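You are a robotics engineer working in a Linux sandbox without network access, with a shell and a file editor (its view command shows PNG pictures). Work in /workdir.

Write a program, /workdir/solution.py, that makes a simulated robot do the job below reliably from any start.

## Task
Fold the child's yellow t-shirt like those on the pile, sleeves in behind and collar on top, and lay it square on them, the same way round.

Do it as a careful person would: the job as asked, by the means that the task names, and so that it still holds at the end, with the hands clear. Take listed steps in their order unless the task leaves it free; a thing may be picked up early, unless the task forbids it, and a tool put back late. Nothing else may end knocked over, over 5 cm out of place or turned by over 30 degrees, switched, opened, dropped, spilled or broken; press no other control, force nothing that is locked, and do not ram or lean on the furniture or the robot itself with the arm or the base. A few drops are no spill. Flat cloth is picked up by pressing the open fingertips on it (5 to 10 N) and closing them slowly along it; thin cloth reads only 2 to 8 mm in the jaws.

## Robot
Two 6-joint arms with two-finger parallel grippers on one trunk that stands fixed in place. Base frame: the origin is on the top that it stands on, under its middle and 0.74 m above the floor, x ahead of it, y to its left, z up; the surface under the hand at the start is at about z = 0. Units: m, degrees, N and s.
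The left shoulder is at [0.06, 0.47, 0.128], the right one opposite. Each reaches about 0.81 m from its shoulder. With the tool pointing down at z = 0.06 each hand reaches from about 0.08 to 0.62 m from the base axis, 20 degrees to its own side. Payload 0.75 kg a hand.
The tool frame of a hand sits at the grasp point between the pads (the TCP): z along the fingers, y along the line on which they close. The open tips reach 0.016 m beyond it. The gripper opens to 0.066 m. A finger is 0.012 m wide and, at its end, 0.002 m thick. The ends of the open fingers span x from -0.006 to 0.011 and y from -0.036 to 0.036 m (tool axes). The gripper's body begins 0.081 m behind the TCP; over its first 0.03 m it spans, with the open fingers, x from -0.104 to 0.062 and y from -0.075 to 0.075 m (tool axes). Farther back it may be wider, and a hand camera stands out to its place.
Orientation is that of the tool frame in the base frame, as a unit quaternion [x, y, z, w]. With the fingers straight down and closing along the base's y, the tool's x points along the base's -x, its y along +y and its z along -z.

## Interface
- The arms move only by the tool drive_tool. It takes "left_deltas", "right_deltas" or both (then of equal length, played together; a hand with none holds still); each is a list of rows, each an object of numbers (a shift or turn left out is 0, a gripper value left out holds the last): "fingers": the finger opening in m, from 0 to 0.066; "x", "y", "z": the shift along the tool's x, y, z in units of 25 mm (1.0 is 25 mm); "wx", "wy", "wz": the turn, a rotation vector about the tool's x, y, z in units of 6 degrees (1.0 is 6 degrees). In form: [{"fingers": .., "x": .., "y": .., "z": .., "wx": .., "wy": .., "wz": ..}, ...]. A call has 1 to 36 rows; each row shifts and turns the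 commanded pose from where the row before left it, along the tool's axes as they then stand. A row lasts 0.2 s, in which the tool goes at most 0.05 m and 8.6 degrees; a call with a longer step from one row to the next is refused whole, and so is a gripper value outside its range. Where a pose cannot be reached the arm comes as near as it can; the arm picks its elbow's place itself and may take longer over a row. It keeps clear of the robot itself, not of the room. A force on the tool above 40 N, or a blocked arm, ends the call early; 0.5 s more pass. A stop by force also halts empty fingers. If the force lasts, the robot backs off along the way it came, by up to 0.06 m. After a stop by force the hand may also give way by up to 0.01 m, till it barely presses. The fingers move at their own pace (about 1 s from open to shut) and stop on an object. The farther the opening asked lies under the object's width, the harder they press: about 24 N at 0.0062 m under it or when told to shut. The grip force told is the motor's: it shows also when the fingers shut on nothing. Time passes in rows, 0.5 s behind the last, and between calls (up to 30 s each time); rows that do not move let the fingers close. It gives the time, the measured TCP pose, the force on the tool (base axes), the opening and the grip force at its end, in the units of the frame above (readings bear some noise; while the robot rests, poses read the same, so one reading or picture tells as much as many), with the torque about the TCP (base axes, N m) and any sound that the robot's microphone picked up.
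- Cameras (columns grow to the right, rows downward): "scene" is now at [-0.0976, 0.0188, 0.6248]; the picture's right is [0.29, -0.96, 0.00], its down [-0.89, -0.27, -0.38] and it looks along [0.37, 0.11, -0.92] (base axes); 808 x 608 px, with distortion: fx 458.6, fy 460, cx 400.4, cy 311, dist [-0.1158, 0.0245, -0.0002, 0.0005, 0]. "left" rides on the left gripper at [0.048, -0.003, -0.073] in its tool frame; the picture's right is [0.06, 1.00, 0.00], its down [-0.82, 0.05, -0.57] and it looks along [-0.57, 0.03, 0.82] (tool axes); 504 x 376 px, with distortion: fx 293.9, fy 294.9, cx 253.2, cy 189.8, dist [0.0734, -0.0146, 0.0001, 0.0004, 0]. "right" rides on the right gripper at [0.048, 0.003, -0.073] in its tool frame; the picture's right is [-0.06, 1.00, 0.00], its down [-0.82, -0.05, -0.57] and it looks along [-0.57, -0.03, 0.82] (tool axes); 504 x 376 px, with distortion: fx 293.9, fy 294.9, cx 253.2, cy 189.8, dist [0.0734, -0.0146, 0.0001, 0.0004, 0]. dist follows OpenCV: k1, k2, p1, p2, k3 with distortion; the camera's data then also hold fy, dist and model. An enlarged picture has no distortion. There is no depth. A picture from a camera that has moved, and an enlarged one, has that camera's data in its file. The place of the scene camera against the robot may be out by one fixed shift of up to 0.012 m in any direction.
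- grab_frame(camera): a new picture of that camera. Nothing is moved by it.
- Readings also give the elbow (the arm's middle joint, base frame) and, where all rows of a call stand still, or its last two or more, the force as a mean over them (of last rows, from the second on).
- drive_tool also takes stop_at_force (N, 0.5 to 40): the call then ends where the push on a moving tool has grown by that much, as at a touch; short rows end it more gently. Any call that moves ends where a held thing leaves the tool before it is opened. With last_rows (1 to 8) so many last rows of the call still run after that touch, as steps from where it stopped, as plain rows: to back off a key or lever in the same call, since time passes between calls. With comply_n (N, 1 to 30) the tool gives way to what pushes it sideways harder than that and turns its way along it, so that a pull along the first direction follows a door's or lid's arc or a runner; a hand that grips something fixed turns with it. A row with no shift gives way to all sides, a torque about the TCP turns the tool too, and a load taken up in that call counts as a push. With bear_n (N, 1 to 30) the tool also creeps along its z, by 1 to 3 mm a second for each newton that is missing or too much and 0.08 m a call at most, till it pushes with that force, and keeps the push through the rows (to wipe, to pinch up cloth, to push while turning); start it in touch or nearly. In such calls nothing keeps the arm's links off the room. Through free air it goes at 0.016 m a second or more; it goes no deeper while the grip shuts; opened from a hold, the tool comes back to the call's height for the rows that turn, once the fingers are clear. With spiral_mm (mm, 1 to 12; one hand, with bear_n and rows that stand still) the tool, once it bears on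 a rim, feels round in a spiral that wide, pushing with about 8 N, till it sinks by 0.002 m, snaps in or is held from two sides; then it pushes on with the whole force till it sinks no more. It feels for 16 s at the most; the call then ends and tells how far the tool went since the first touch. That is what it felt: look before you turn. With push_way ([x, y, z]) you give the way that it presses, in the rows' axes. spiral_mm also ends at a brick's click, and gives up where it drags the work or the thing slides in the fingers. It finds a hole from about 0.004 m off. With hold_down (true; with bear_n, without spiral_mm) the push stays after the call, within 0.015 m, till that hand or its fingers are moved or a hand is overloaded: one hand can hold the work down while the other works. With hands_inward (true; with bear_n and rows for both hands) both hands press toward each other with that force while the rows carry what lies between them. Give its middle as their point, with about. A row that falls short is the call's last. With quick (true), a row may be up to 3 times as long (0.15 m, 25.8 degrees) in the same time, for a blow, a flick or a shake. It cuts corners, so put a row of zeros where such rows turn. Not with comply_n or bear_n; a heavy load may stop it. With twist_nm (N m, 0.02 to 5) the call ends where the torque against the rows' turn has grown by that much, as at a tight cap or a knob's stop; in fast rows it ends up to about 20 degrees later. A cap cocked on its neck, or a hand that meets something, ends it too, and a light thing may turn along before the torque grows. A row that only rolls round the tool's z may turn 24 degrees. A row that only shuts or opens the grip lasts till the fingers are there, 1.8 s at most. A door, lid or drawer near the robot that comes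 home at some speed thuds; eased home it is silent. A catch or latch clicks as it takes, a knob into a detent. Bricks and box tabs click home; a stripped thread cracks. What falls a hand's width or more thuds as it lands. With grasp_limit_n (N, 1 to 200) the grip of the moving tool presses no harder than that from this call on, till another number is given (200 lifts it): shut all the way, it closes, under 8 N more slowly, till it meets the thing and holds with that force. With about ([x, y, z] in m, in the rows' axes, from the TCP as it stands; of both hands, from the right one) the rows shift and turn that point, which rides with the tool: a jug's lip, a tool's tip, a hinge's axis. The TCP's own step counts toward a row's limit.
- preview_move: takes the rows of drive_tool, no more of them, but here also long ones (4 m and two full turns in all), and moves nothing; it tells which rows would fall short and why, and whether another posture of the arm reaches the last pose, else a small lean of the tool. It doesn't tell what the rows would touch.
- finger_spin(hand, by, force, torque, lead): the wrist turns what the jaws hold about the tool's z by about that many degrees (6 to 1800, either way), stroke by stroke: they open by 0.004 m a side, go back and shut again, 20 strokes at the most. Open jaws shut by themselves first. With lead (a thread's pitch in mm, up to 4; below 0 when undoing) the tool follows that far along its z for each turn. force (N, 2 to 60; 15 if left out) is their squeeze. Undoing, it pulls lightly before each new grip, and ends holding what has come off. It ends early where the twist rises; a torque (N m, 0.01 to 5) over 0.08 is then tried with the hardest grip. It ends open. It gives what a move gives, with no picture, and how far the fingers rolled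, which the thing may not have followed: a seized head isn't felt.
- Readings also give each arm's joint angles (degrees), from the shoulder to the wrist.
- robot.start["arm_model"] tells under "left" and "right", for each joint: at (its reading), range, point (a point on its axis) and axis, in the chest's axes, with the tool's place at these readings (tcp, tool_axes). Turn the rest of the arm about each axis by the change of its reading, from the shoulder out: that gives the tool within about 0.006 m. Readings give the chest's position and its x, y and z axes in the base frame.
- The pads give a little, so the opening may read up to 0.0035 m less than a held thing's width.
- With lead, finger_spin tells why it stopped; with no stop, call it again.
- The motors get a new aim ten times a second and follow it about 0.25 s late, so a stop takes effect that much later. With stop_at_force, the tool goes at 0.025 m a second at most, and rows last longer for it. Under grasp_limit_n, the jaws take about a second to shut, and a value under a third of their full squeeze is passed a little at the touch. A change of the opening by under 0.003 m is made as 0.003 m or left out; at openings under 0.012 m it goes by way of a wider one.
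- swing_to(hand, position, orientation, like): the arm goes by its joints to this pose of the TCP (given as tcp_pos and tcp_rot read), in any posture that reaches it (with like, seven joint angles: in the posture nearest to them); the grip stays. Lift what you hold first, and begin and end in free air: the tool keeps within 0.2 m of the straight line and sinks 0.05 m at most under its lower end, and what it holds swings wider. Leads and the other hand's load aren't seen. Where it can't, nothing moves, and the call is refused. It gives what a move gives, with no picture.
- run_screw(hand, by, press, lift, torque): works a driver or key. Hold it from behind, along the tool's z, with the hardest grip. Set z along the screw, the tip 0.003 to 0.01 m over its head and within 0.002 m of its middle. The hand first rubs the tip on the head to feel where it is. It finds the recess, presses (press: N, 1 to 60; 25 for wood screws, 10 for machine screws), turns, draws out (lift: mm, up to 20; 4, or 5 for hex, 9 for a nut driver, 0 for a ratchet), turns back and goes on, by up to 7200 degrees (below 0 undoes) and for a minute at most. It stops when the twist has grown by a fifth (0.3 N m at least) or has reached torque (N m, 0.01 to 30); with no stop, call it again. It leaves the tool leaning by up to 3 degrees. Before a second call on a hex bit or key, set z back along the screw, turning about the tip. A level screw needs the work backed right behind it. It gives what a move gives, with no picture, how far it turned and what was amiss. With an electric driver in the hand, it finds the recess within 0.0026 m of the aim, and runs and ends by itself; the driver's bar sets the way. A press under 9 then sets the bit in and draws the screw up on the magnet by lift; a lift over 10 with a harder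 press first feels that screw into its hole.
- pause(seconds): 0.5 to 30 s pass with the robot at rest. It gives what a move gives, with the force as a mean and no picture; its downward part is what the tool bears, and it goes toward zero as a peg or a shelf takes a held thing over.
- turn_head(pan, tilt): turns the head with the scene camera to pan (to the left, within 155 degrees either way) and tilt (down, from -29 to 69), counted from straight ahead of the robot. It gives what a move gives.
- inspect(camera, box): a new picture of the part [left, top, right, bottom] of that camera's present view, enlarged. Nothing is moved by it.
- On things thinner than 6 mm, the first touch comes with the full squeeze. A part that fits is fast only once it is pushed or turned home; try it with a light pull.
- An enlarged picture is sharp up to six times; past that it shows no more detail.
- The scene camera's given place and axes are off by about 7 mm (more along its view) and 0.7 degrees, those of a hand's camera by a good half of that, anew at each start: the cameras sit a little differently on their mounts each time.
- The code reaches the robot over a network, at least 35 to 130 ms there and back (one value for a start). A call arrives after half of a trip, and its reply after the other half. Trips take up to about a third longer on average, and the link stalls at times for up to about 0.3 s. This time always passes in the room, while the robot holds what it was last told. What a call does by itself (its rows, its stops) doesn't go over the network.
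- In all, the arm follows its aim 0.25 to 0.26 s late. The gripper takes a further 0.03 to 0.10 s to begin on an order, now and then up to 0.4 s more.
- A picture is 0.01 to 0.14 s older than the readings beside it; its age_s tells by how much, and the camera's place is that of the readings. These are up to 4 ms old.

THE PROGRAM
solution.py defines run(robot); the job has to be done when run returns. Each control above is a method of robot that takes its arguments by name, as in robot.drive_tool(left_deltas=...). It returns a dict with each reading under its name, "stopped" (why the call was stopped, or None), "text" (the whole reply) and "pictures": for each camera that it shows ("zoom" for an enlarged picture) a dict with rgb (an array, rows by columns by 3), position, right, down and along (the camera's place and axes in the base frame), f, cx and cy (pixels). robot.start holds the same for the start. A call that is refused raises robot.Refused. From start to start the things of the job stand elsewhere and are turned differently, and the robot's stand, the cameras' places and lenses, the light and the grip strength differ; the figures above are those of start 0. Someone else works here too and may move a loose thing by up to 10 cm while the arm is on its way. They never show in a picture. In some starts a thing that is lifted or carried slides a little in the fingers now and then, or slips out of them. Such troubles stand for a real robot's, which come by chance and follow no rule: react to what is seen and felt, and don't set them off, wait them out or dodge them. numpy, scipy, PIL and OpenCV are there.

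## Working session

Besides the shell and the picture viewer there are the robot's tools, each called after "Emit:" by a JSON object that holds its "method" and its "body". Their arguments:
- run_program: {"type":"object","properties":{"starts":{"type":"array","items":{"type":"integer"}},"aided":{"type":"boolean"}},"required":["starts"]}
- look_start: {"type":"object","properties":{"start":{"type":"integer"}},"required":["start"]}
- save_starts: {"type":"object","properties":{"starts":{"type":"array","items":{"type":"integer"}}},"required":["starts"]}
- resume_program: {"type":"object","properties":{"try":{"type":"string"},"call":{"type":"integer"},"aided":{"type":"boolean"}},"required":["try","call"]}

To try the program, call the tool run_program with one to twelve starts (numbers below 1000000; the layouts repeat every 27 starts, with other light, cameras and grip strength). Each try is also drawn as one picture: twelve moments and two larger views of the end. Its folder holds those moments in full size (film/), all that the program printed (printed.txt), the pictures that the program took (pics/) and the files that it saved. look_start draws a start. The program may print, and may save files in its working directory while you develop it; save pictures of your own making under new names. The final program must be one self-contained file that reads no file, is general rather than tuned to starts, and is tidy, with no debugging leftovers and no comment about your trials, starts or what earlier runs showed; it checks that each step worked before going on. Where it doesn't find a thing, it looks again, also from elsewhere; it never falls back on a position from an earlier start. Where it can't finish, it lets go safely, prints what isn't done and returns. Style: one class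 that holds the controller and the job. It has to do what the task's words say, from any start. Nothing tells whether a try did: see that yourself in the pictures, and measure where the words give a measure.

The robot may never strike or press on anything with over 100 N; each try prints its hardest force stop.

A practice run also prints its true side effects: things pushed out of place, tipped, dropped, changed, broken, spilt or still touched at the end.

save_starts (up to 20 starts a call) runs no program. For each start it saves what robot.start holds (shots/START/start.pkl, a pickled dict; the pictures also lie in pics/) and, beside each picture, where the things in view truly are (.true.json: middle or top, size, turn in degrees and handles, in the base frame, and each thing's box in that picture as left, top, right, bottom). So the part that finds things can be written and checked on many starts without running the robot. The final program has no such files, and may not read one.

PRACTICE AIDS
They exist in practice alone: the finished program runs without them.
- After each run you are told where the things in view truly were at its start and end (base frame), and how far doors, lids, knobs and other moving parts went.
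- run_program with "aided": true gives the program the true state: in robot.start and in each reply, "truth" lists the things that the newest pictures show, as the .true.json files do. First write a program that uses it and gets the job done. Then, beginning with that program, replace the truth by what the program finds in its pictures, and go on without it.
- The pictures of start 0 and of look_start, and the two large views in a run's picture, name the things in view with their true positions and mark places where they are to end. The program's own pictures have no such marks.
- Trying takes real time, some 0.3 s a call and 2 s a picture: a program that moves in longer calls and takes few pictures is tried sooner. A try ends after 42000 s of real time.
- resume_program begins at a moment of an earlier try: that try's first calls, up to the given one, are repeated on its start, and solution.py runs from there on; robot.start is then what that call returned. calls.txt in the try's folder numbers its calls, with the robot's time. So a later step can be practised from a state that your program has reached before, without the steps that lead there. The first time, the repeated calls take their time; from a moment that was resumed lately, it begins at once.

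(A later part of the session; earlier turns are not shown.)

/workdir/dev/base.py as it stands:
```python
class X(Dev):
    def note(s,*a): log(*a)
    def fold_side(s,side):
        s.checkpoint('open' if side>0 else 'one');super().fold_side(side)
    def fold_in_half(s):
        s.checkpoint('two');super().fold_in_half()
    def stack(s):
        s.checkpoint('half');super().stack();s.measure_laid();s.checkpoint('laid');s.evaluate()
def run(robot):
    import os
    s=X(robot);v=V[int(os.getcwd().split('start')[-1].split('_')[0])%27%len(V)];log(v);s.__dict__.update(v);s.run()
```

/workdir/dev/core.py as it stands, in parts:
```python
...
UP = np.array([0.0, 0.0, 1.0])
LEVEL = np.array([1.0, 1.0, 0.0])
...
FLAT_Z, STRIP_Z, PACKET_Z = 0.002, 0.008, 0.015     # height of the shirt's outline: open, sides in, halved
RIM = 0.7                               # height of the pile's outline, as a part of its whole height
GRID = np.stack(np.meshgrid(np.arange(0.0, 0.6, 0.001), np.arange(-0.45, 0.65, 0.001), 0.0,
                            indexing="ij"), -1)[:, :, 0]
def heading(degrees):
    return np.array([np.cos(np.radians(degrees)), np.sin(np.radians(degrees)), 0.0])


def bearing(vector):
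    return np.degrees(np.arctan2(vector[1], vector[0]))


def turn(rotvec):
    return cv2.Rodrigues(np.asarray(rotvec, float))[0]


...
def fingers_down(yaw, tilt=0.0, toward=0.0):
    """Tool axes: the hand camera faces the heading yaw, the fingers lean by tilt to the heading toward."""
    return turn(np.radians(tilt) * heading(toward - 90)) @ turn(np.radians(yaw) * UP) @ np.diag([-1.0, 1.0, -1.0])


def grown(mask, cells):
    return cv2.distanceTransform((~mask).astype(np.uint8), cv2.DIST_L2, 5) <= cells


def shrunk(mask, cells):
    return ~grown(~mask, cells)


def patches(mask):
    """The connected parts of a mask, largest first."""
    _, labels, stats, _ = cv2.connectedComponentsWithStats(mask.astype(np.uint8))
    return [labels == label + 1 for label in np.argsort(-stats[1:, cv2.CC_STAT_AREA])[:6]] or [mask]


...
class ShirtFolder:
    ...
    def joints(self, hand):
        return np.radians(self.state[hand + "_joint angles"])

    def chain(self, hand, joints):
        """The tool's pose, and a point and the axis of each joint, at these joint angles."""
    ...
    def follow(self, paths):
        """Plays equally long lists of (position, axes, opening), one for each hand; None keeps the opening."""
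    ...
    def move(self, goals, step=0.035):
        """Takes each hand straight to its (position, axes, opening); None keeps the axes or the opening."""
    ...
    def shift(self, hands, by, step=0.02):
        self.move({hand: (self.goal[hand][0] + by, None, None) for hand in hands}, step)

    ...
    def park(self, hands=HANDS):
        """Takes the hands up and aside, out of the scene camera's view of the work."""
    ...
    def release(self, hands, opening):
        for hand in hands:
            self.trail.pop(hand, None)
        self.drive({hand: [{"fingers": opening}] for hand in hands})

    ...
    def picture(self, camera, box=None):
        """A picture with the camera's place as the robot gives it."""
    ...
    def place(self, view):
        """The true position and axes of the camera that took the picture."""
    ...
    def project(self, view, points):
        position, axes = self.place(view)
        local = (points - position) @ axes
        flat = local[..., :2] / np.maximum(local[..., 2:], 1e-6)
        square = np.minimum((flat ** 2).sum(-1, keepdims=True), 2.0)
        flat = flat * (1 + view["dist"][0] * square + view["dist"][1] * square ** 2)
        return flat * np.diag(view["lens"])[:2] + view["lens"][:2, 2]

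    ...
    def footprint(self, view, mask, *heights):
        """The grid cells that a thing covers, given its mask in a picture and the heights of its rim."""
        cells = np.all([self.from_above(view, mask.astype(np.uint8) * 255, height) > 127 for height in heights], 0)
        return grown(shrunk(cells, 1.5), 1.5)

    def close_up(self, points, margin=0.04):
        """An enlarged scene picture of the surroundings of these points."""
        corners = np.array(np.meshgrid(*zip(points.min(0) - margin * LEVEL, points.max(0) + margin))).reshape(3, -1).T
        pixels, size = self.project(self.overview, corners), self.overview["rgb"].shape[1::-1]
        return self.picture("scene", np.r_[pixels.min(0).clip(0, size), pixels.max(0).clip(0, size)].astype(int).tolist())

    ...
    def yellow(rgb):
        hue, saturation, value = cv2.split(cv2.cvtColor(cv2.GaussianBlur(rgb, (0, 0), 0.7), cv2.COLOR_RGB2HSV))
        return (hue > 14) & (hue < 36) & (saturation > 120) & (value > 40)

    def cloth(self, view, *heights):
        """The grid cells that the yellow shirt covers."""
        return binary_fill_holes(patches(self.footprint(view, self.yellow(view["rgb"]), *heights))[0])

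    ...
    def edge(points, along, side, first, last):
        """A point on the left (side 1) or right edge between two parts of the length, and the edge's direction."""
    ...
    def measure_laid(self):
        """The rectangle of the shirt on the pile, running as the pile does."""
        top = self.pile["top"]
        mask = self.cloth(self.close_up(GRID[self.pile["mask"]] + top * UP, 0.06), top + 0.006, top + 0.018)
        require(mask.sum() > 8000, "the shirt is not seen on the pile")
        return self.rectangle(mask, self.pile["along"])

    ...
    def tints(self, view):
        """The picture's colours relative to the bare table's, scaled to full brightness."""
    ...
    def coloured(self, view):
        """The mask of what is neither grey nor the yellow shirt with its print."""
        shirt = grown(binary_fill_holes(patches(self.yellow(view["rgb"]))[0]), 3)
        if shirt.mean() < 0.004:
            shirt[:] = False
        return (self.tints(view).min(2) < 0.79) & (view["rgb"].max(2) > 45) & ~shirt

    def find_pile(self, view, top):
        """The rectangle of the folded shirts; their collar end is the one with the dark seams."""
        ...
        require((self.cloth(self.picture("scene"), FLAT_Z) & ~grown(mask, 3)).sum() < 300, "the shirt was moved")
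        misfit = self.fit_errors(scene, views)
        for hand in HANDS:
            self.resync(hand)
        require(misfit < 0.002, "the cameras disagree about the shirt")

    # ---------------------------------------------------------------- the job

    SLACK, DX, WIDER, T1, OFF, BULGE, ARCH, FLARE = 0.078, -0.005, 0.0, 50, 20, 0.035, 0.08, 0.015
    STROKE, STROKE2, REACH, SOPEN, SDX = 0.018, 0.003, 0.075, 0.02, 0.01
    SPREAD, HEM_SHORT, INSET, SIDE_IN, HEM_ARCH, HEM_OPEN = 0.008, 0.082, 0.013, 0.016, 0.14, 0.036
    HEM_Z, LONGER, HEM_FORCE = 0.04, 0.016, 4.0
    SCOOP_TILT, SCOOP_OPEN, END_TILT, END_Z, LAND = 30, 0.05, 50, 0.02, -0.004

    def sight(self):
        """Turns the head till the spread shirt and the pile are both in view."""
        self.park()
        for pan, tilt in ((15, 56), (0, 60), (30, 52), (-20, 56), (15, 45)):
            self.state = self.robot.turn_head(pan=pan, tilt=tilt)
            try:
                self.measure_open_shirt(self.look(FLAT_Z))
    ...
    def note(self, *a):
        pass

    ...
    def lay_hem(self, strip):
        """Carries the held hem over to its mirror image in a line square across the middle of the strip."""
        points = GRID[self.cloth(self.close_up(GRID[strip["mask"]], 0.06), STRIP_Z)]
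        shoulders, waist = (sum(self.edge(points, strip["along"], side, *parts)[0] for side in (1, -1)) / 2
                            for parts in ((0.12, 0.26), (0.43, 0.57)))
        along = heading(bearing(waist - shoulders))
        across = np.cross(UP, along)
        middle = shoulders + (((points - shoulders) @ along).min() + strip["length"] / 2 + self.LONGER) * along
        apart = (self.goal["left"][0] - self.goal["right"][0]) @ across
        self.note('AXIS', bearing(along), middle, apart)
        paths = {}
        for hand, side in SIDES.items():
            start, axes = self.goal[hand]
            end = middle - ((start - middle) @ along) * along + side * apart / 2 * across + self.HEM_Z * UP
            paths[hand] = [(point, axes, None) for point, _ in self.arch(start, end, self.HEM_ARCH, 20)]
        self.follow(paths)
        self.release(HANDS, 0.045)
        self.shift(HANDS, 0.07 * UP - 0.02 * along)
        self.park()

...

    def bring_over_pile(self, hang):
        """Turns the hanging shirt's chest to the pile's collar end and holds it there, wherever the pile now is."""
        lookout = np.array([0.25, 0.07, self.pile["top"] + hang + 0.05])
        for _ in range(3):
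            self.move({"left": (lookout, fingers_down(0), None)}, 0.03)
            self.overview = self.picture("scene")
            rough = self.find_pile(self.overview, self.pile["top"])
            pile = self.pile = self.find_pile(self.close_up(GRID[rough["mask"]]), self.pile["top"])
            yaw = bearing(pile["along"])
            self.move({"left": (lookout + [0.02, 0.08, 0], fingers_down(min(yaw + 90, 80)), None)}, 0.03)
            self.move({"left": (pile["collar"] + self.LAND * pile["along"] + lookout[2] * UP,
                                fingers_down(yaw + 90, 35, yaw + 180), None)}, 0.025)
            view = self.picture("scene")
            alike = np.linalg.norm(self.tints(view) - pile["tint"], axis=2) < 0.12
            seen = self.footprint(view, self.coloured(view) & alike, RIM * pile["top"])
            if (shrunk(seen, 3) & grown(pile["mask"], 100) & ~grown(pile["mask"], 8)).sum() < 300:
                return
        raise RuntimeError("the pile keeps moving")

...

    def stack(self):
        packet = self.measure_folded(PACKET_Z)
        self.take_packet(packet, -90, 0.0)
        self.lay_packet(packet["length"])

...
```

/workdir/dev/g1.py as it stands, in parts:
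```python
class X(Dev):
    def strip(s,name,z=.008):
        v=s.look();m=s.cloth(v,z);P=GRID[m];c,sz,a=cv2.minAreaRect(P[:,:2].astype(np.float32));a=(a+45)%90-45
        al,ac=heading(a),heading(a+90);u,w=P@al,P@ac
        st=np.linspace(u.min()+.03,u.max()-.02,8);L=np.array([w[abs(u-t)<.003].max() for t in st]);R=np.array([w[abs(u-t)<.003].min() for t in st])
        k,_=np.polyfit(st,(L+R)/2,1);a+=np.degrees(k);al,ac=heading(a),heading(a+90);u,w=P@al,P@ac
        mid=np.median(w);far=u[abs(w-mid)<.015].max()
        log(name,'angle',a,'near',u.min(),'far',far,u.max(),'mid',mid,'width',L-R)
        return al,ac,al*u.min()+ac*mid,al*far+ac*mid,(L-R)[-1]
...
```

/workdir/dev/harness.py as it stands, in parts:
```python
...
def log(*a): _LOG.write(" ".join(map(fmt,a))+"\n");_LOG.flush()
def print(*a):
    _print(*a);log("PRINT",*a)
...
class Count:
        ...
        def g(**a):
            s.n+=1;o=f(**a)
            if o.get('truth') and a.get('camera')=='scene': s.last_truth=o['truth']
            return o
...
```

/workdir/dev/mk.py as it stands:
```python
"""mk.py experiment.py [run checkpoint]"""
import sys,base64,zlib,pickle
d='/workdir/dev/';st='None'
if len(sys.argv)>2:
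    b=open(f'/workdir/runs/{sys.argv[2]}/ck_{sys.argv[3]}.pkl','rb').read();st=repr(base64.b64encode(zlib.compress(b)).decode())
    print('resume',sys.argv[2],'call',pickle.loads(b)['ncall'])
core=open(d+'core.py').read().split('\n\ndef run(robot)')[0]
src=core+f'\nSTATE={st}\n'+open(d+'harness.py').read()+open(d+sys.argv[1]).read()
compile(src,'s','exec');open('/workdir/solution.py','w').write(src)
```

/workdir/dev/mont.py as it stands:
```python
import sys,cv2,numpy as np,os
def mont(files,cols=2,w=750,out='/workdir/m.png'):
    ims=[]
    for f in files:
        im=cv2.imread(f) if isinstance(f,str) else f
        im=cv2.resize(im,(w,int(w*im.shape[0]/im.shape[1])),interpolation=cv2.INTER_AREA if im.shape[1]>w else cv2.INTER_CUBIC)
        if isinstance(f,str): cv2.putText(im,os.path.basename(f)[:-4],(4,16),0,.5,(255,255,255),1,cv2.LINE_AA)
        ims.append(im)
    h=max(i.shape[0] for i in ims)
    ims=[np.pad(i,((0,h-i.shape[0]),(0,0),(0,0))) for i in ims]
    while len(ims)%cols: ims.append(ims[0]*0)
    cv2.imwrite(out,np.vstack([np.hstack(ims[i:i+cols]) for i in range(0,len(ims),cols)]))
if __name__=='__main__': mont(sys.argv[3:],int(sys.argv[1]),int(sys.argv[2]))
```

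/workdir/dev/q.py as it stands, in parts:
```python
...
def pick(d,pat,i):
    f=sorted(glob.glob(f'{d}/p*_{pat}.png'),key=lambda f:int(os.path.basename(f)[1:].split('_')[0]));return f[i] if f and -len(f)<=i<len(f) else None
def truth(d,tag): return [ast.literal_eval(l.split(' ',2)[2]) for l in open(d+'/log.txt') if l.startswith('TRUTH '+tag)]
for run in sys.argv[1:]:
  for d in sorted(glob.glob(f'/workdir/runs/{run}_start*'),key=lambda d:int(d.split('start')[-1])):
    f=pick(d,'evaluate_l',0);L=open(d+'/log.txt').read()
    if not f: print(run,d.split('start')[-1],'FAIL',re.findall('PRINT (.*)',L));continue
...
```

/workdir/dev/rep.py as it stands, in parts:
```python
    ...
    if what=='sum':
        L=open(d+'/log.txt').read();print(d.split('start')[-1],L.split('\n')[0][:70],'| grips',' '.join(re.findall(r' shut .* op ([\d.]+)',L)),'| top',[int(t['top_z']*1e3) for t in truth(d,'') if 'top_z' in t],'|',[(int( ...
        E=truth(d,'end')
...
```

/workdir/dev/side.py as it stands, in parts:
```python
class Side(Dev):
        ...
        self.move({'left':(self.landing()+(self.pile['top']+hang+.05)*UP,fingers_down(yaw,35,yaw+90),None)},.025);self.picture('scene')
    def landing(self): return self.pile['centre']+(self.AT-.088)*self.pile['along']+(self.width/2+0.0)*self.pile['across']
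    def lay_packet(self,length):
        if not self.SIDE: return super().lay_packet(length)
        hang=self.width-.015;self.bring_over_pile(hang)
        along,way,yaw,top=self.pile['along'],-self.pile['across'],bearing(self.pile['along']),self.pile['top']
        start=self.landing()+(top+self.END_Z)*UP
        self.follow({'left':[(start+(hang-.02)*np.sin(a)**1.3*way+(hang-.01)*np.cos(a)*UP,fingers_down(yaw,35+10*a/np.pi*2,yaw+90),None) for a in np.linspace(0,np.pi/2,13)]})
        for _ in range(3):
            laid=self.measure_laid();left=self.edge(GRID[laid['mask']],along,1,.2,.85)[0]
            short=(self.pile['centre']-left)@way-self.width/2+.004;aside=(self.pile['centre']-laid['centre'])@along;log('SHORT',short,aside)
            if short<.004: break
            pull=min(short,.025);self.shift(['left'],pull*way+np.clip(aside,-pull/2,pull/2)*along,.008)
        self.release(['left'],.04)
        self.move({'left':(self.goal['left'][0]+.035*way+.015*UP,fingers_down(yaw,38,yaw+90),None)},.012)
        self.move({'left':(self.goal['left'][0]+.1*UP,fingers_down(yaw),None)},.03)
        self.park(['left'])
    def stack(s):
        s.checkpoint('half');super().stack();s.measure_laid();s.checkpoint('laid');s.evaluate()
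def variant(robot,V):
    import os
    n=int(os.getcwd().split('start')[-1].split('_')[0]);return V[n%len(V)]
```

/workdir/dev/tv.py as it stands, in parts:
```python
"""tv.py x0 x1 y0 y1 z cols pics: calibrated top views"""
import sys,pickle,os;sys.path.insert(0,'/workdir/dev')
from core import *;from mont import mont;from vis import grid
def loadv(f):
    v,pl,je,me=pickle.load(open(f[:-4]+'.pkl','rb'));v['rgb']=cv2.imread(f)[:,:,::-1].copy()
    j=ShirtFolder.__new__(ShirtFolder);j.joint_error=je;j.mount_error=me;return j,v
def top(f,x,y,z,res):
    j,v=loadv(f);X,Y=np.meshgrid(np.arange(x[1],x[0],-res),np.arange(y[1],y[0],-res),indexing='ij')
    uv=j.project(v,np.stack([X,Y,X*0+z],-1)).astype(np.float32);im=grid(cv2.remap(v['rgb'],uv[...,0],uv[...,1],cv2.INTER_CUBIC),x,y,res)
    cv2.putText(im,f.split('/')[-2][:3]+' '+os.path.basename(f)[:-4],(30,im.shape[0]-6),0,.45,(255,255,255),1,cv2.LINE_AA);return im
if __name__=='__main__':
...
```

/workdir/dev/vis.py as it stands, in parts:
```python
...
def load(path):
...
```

View /workdir/m_over.png

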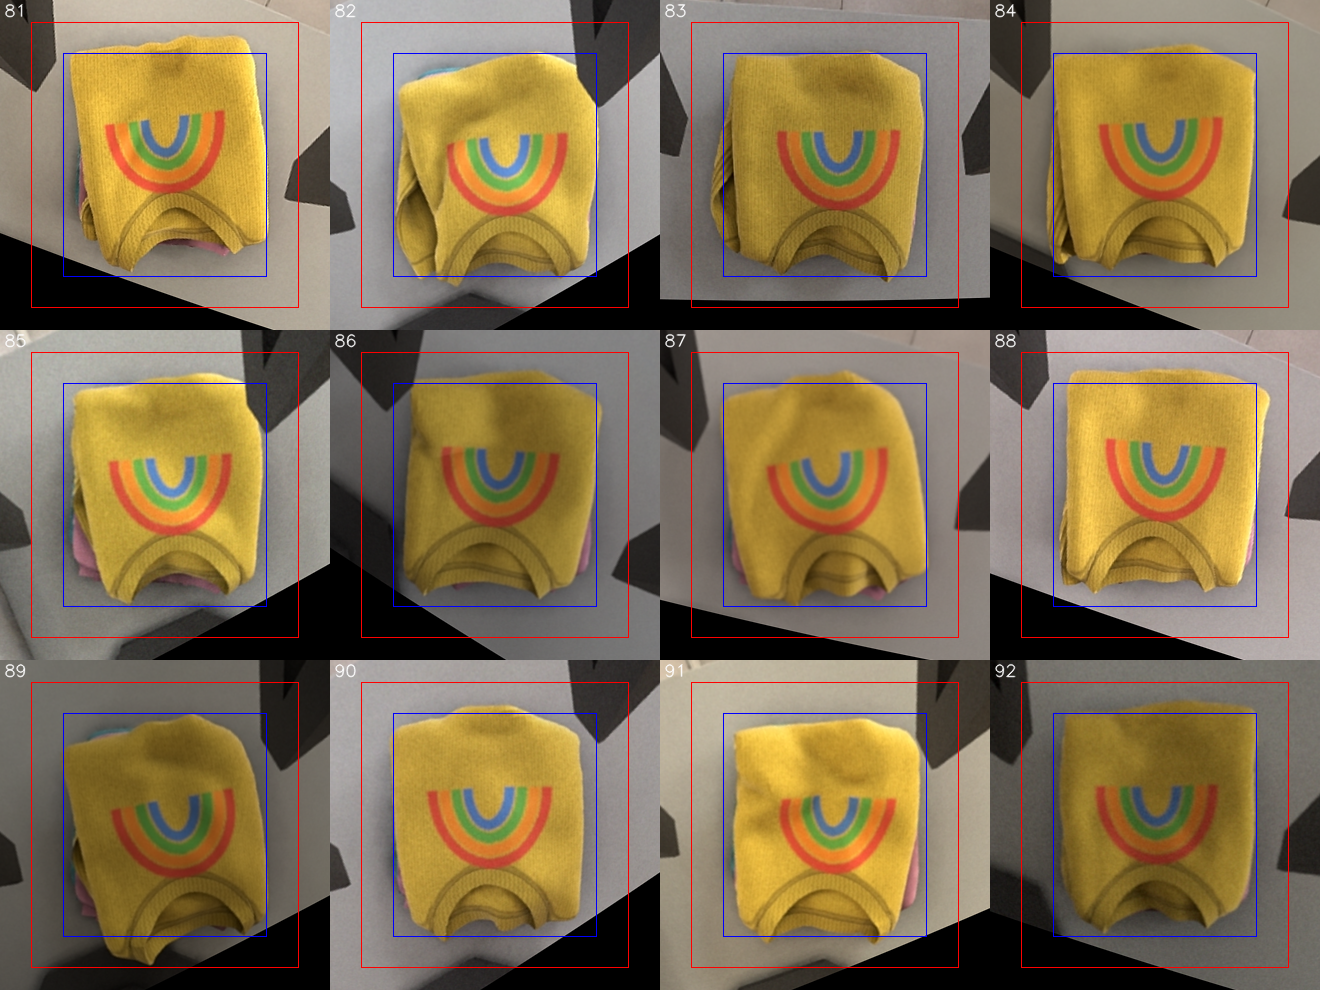

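```bash
cd /workdir/dev && cat > sl.py <<'E'
import sys,glob,re,ast
from tv import *
def pick(d,pat,i):
    f=sorted(glob.glob(f'{d}/p*_{pat}.png'),key=lambda f:int(os.path.basename(f)[1:].split('_')[0]));return f[i] if f and -len(f)<=i<len(f) else None
def truth(d,tag): return [ast.literal_eval(l.split(' ',2)[2]) for l in open(d+'/log.txt') if l.startswith('TRUTH '+tag)]
R=[]
for run in sys.argv[1:]:
  for d in sorted(glob.glob(f'/workdir/runs/{run}_start*'),key=lambda d:int(d.split('start')[-1])):
    L=open(d+'/log.txt').read();f=pick(d,'evaluate_l',0)
    if not f or (run=='020' and "SIDE" not in L[:20]): continue
    j,v=loadv(pick(d,'stack_z',0));m=j.cloth(v,.015);P=GRID[m];ang=float(re.findall(r'FOLDED .* ang=(\S+)',L)[1]);A=heading(ang);B=np.cross(UP,A)
    pt,w=j.edge(P,B,-1,.15,.85);fold=bearing(w)-90
    nk=np.array(truth(d,'f')[-1]['neck'])*LEVEL;l,r=(j.edge(P,A,s,.8,.93)[0] for s in(1,-1));fc=(l+r)/2;chest=bearing(fc-nk)
    ax=re.findall(r'AXIS (\S+)',L);g=re.findall(r' shut .* op ([\d.]+)',L)
    sp=np.array(re.findall(r' take_pack .*?\[(.*?)\]',L)[0].split(),float)/1e3
    E=truth(d,'end');T=[t for t in E if 'pink' in t['name']][0]
    j,v=loadv(f);A2=heading(T['yaw']-90);B2=np.cross(UP,A2);c=np.array(T['centre'])*LEVEL
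    gg=(np.arange(300)-150)*.001;Q=c+gg[:,None,None]*A2+gg[None,:,None]*B2+.06*UP;uv=j.project(v,Q).astype(np.float32)
    im=cv2.remap(v['rgb'],uv[...,0],uv[...,1],cv2.INTER_LINEAR);y=j.yellow(im);M=shrunk(binary_fill_holes(patches(y)[0]),6)
    h=cv2.cvtColor(im,cv2.COLOR_RGB2HSV);red=M&((h[...,0]<9)|(h[...,0]>170))&(h[...,1]>110);p=np.argwhere(patches(grown(red,1))[0])-150
    mid=(p[:,1].min()+p[:,1].max())/2;e=[q[q[:,0]>q[:,0].max()-3].mean(0) for q in(p[p[:,1]>mid],p[p[:,1]<mid])];pa=-np.degrees(np.arctan2(*(e[0]-e[1])))
    R.append([ang,fold-chest,chest-ang,(sp-fc)@B*1e3,pa])
    print(run,d.split('start')[-1],f"axis {float(ax[0]) if ax else 0:.1f} grips {g[2]} {g[3]} sides {ang:.1f} fold {fold:.1f} chest {chest:.1f} slant {fold-chest:.1f} pinch {(sp-fc)@B*1e3:.0f} -> print {pa:.1f}")
R=np.array(R);print(R.mean(0).round(1),R.std(0).round(1));print(np.corrcoef(R.T)[-1].round(2));X=np.c_[R[:,1:4],np.ones(len(R))];c=np.linalg.lstsq(X,R[:,-1],rcond=None)[0];print(c.round(2),(X@c-R[:,-1]).std())
E
python3 sl.py 018 019 020 021 | tail -19; grep LAID ../runs/021_start89/log.txt
```

```text
020 56 axis 2.1 grips 7.3 5.3 sides 3.1 fold 4.0 chest 1.2 slant 2.8 pinch -1 -> print -0.4
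020 57 axis 1.2 grips 2.7 5.1 sides 6.2 fold 6.3 chest 0.4 slant 5.9 pinch -3 -> print 5.1
020 58 axis -2.2 grips 5.6 5.2 sides -2.2 fold 1.2 chest -2.0 slant 3.2 pinch -1 -> print 52.5
020 59 axis 3.9 grips 6.3 4.3 sides 7.7 fold 6.3 chest 1.3 slant 5.1 pinch -4 -> print 5.1
021 81 axis -0.7 grips 3.4 5.7 sides 0.4 fold 0.5 chest 0.7 slant -0.2 pinch -1 -> print 7.3
021 82 axis 1.1 grips 3.5 7.7 sides 0.2 fold 0.1 chest 2.7 slant -2.6 pinch -0 -> print 5.7
021 83 axis 1.2 grips 4.4 3.1 sides 7.6 fold 6.3 chest 2.6 slant 3.7 pinch -2 -> print 0.6
021 84 axis 1.7 grips 6.8 2.9 sides 2.6 fold 3.5 chest 1.5 slant 1.9 pinch -1 -> print 3.8
021 85 axis 2.3 grips 5.1 4.1 sides 6.5 fold 5.5 chest 3.5 slant 2.0 pinch -2 -> print 3.9
021 86 axis -2.7 grips 7.9 6.6 sides 0.1 fold 1.5 chest 1.2 slant 0.3 pinch 1 -> print -3.4
021 87 axis 0.8 grips 3.7 5.1 sides 2.7 fold 1.8 chest 2.1 slant -0.3 pinch -0 -> print 9.0
021 88 axis -4.4 grips 4.1 6.8 sides -6.7 fold -5.0 chest -2.8 slant -2.2 pinch -4 -> print -4.6
021 89 axis 0.3 grips 6.8 3.4 sides 5.9 fold 4.2 chest -0.1 slant 4.3 pinch -1 -> print 10.2
021 90 axis -0.9 grips 3.8 4.2 sides -1.4 fold 0.9 chest 1.3 slant -0.3 pinch 1 -> print 2.0
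021 91 axis 0.3 grips 6.1 2.9 sides 1.0 fold 2.2 chest -1.0 slant 3.2 pinch -2 -> print 0.5
021 92 axis -1.0 grips 4.1 7.5 sides 0.9 fold -0.7 chest 3.3 slant -4.0 pinch -3 -> print 0.7
[ 1.9  0.8 -0.7 -1.   4.5] [4.3 2.8 2.7 1.3 8.9]
[ 0.    0.22 -0.09  0.03  1.  ]
[1.01 0.41 0.23 4.2 ] 8.643947203808713
LAID length=0.1735 width=0.1541 jut=0.0108 collar=[137 406   0] end=[298 340   0] ang=-22.4 off [-19   2] collar [-105    2]
LAID length=0.1812 width=0.1542 jut=0.0101 collar=[143 401   0] end=[311 332   0] ang=-22.4 off [-7 -1] collar [-98  -1]
LAID length=0.1825 width=0.1530 jut=0.0080 collar=[151 398   0] end=[319 328   0] ang=-22.4 off [ 1 -1] collar [-90  -1]
LAID length=0.1843 width=0.1523 jut=0.0089 collar=[150 398   0] end=[321 327   0] ang=-22.4 off [ 2 -1] collar [-90  -1]
```

```bash
cd /workdir/dev && D=../runs/021_start89; python3 mont.py 3 530 $(ls $D/p*_bring_over_pile_s.png | tail -1) $(ls $D/p*_lay_packet_z.png | head -1) $(ls $D/p*_lay_packet_z.png | tail -1) $D/p*_evaluate_z.png $D/p*_evaluate_l.png $(ls $D/film/*.png | tail -1); ls $D/film
```

```text
00_0s.png
01_21s.png
02_42s.png
03_57s.png
04_70s.png
05_88s.png
06_95s.png
07_120s.png
08_128s.png
09_146s.png
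10_160s.png
11_189s.png
```

View /workdir/m.png

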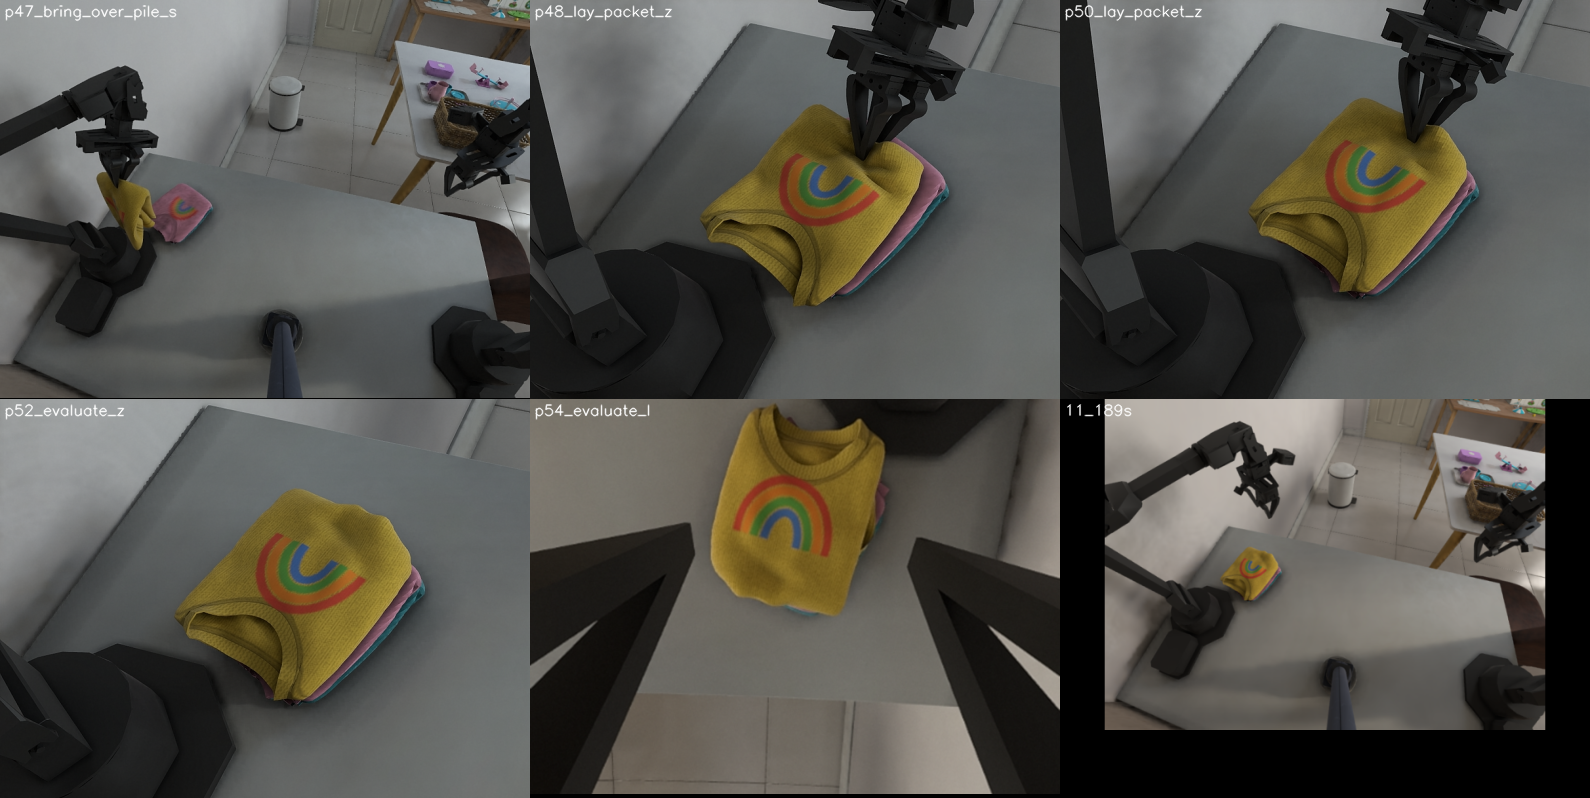

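```bash
cd /workdir/dev && cat > cm.py <<'E'
import sys,glob,re,ast,pickle
from tv import *
def pick(d,pat,i):
    f=sorted(glob.glob(f'{d}/p*_{pat}.png'),key=lambda f:int(os.path.basename(f)[1:].split('_')[0]));return f[i] if f and -len(f)<=i<len(f) else None
def truth(d,tag): return [ast.literal_eval(l.split(' ',2)[2]) for l in open(d+'/log.txt') if l.startswith('TRUTH '+tag)]
def feats(P,c,A):
    B=np.cross(UP,A);u,v=(P-c)@A*1e3,(P-c)@B*1e3;u0=u.min();o=[u0,u.max()]
    for a,b in((-55,-25),(25,55)):
        s=[v[abs(u-t)<2] for t in np.linspace(a,b,5)];o+=[np.mean([(x.max()+x.min())/2 for x in s]),np.mean([np.ptp(x) for x in s])]
    return o
R=[]
for run in sys.argv[1:]:
  for d in sorted(glob.glob(f'/workdir/runs/{run}_start*'),key=lambda d:int(d.split('start')[-1])):
    L=open(d+'/log.txt').read();f=pick(d,'evaluate_l',0)
    if not f or (run=='020' and "SIDE" not in L[:20]): continue
    T=[t for t in truth(d,'end') if 'pink' in t['name']][0];A=heading(T['yaw']-90);c=np.array(T['centre'])*LEVEL
    pile=pickle.load(open(d+'/ck_laid.pkl','rb'))['pile'];top_=pile['top']
    j,v=loadv(f);o=feats(GRID[j.cloth(v,.057)],c,A)
    j,v=loadv(pick(d,'lay_packet_z',-1));row=[o]
    j,v=loadv(pick(d,'evaluate_z',0))
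    for hs in((.006,.018),(.012,),(.02,),(.005,.03)): row.append(feats(GRID[j.cloth(v,*[top_+h for h in hs])],pile['centre'],pile['along']))
    R.append(row+[[*((pile['centre']-c)@np.array([A,np.cross(UP,A)]).T*1e3),bearing(pile['along'])-T['yaw']+90,top_*1e3,pile['length']*1e3,pile['width']*1e3]])
R=np.array(R);np.set_printoptions(precision=1,suppress=True,linewidth=150);print(len(R),'near far shoulder_c shoulder_w fold_c fold_w');print('over',R[:,0].mean(0),R[:,0].std(0))
for k in range(1,5): e=R[:,k]-R[:,0];print(k,e.mean(0),e.std(0),'skew',(e[:,2]-e[:,4]).mean().round(1),(e[:,2]-e[:,4]).std().round(1))
print('skew over',(R[:,0,2]-R[:,0,4]).round());print('pile err',R[:,5].mean(0),R[:,5].std(0))
E
python3 cm.py 018 019 020 021
```

```text
40 near far shoulder_c shoulder_w fold_c fold_w
over [-88.1  94.8  -2.6 143.7  -0.6 145.2] [ 7.3  6.7  5.2 10.   3.8  6.6]
1 [-2.1  5.  -0.3  0.4  1.8 -1.5] [6.5 3.9 3.2 3.8 3.7 3.9] skew -2.2 2.9
2 [-5.6  9.5  0.1  6.1  2.7  4.4] [6.9 4.8 3.2 4.9 3.5 4.5] skew -2.6 2.5
3 [-8.9  3.4 -3.6  4.9 -0.9  2.1] [8.2 3.7 3.9 4.6 4.3 4.5] skew -2.7 2.6
4 [ -0.7  -4.1  -3.5  -6.8  -1.9 -10. ] [7.  4.  3.8 5.1 4.8 6.1] skew -1.6 3.1
skew over [ -2.  -5. -11.  -7.  -2.  -0.  -6.  -2.  -1.  -8.  -3.  -7.   6.  -1.  -7.   1.  -1.  -4.  -5. -12.   5.  -4.   2.  -4.  -4.  -3.   2.  -3.  -6.
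   5.   8.   6.  -5.   8. -11.   8. -11.  -3.   5.   1.]
pile err [  1.1   4.1   0.3  35.9 171.2 155.3] [4.2 3.3 0.7 2.4 0.8 1.6]
```

```bash
cd /workdir/dev && python3 - <<'E'
s=open('core.py').read()
a=s.index('    def bring_over_pile(');b=s.index('    def stack(')
s=s[:a]+'''    def landing(self):
        """Where the collar is set down: short of its place, to be drawn on, but clear of the arm's own base."""
        shoulder = self.chain("left", self.joints("left"))[2][0, 0] * LEVEL
        places = [self.pile["collar"] + step * self.pile["along"] for step in np.arange(self.LAND, 0.02, 0.002)]
        return next((place for place in places if np.linalg.norm(place - shoulder) > self.CLEAR), places[-1])

    def bring_over_pile(self, hang):
        """Turns the hanging shirt's chest to the pile's collar end and holds it there, wherever the pile now is."""
        lookout = np.array([0.25, 0.07, self.pile["top"] + hang + 0.05])
        for _ in range(3):
            self.move({"left": (lookout, fingers_down(0), None)}, 0.03)
            self.overview = self.picture("scene")
            rough = self.find_pile(self.overview, self.pile["top"])
            pile = self.pile = self.find_pile(self.close_up(GRID[rough["mask"]]), self.pile["top"])
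            yaw = bearing(pile["along"])
            self.move({"left": (lookout + [0.02, 0.08, 0], fingers_down(min(yaw + 90, 80)), None)}, 0.03)
            self.move({"left": (self.landing() + lookout[2] * UP, fingers_down(yaw + 90, 35, yaw + 180), None)}, 0.025)
            view = self.picture("scene")
            alike = np.linalg.norm(self.tints(view) - pile["tint"], axis=2) < 0.12
            seen = self.footprint(view, self.coloured(view) & alike, RIM * pile["top"])
            if (shrunk(seen, 3) & grown(pile["mask"], 100) & ~grown(pile["mask"], 8)).sum() < 300:
                return
        raise RuntimeError("the pile keeps moving")

    def laying_path(self, collar, yaw, hang):
        """The hand's way from holding the shirt hanging over this place to having it laid out from there."""
        return [(collar + (hang - 0.025) * np.sin(angle) ** 1.3 * heading(yaw) + (self.END_Z + (hang - 0.01) * np.cos(angle)) * UP,
                 fingers_down(yaw + 90, 35 + (self.END_TILT - 35) * angle / np.pi * 2, yaw + 180), None)
                for angle in np.linspace(0, np.pi / 2, 13)]

    def centre_line(self, mask, along, *spans):
        """Points midway between the shirt's sides, one for each span of its length."""
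        return [sum(self.edge(GRID[mask], along, side, *span)[0] for side in (1, -1)) / 2 for span in spans]

    def lay_packet(self, length):
        """Sets the collar end down on the pile's, lowers the rest away from it and draws the shirt into place."""
        hang = length - 0.03
        self.bring_over_pile(hang)
        along, across, yaw, top = self.pile["along"], self.pile["across"], bearing(self.pile["along"]), self.pile["top"]
        start = self.landing() - 0.004 * across + top * UP
        self.note('LANDING', (start - self.pile['collar']) @ along)
        path = self.laying_path(start, yaw, hang)
        self.follow({"left": path})
        for again in range(self.RELAY + 1):
            near, far = self.centre_line(self.measure_laid()["mask"], along, (0.2, 0.38), (0.62, 0.8))
            skew, aside = np.degrees(np.arcsin((far - near) @ across / np.linalg.norm(far - near))), (self.pile["centre"] - (near + far) / 2) @ across - 0.004
            self.note('SKEW', skew, aside)
            if again == self.RELAY:
                break
            self.follow({"left": path[::-1]})
            middle = (near + far) / 2
            start = middle + turn(-np.radians(skew - 1.5) * UP) @ (start - middle) + aside * across
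            path = self.laying_path(start, yaw - skew + 1.5, hang)
            self.follow({"left": path})
        for _ in range(4):
            laid = self.measure_laid()
            short = (self.pile["centre"] - laid["collar"]) @ along - length / 2 + 0.002
            aside = (self.pile["centre"] - laid["centre"]) @ across - 0.003
            if short < 0.004:
                break
            pull = min(short, 0.025)
            self.shift(["left"], pull * along + np.clip(aside, -pull / 3, pull / 3) * across, 0.008)
        self.release(["left"], 0.03)
        self.move({"left": (self.goal["left"][0] + 0.035 * along + 0.015 * UP, fingers_down(yaw + 90, 42, yaw + 180), None)}, 0.012)
        self.move({"left": (self.goal["left"][0] + 0.1 * UP, fingers_down(yaw + 90), None)}, 0.03)
        self.park(["left"])

'''+s[b:]
s=s.replace('''        points = GRID[self.cloth(self.close_up(GRID[strip["mask"]], 0.06), STRIP_Z)]
        shoulders, waist = (sum(self.edge(points, strip["along"], side, *parts)[0] for side in (1, -1)) / 2
                            for parts in ((0.12, 0.26), (0.43, 0.57)))
''','''        mask = self.cloth(self.close_up(GRID[strip["mask"]], 0.06), STRIP_Z)
        shoulders, waist = self.centre_line(mask, strip["along"], (0.12, 0.26), (0.43, 0.57))
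''').replace("(((points - shoulders) @ along).min()","(((GRID[mask] - shoulders) @ along).min()")
s=s.replace("SCOOP_TILT, SCOOP_OPEN, END_TILT, END_Z, LAND = 30, 0.05, 50, 0.02, -0.004","SCOOP_TILT, SCOOP_OPEN, END_TILT, END_Z, LAND, CLEAR, RELAY = 25, 0.063, 50, 0.02, -0.02, 0.148, 0")
s=s.replace('0.078, -0.005, 0.0, 50, 20, 0.035, 0.08, 0.015','0.078, -0.005, -0.003, 50, 20, 0.035, 0.08, 0.015')
open('core.py','w').write(s)
E
cat base.py | sed 's/%27%len(V)/%len(V)/' > h7.py; echo 'V=[dict(RELAY=0),dict(RELAY=1)]' >> h7.py; python3 mk.py h7.py; python3 -c "
import pickle;s=pickle.load(open('/workdir/runs/021_start89/ck_laid.pkl','rb'));print(s['model']['left']['point'][0],s['model']['left']['axis'][0],s['chest'])"
```

```text
[0.06, 0.47, -0.048] [0.0, 0.0, -1.0] [-1.000e-04  1.000e-04  1.279e-01]
```

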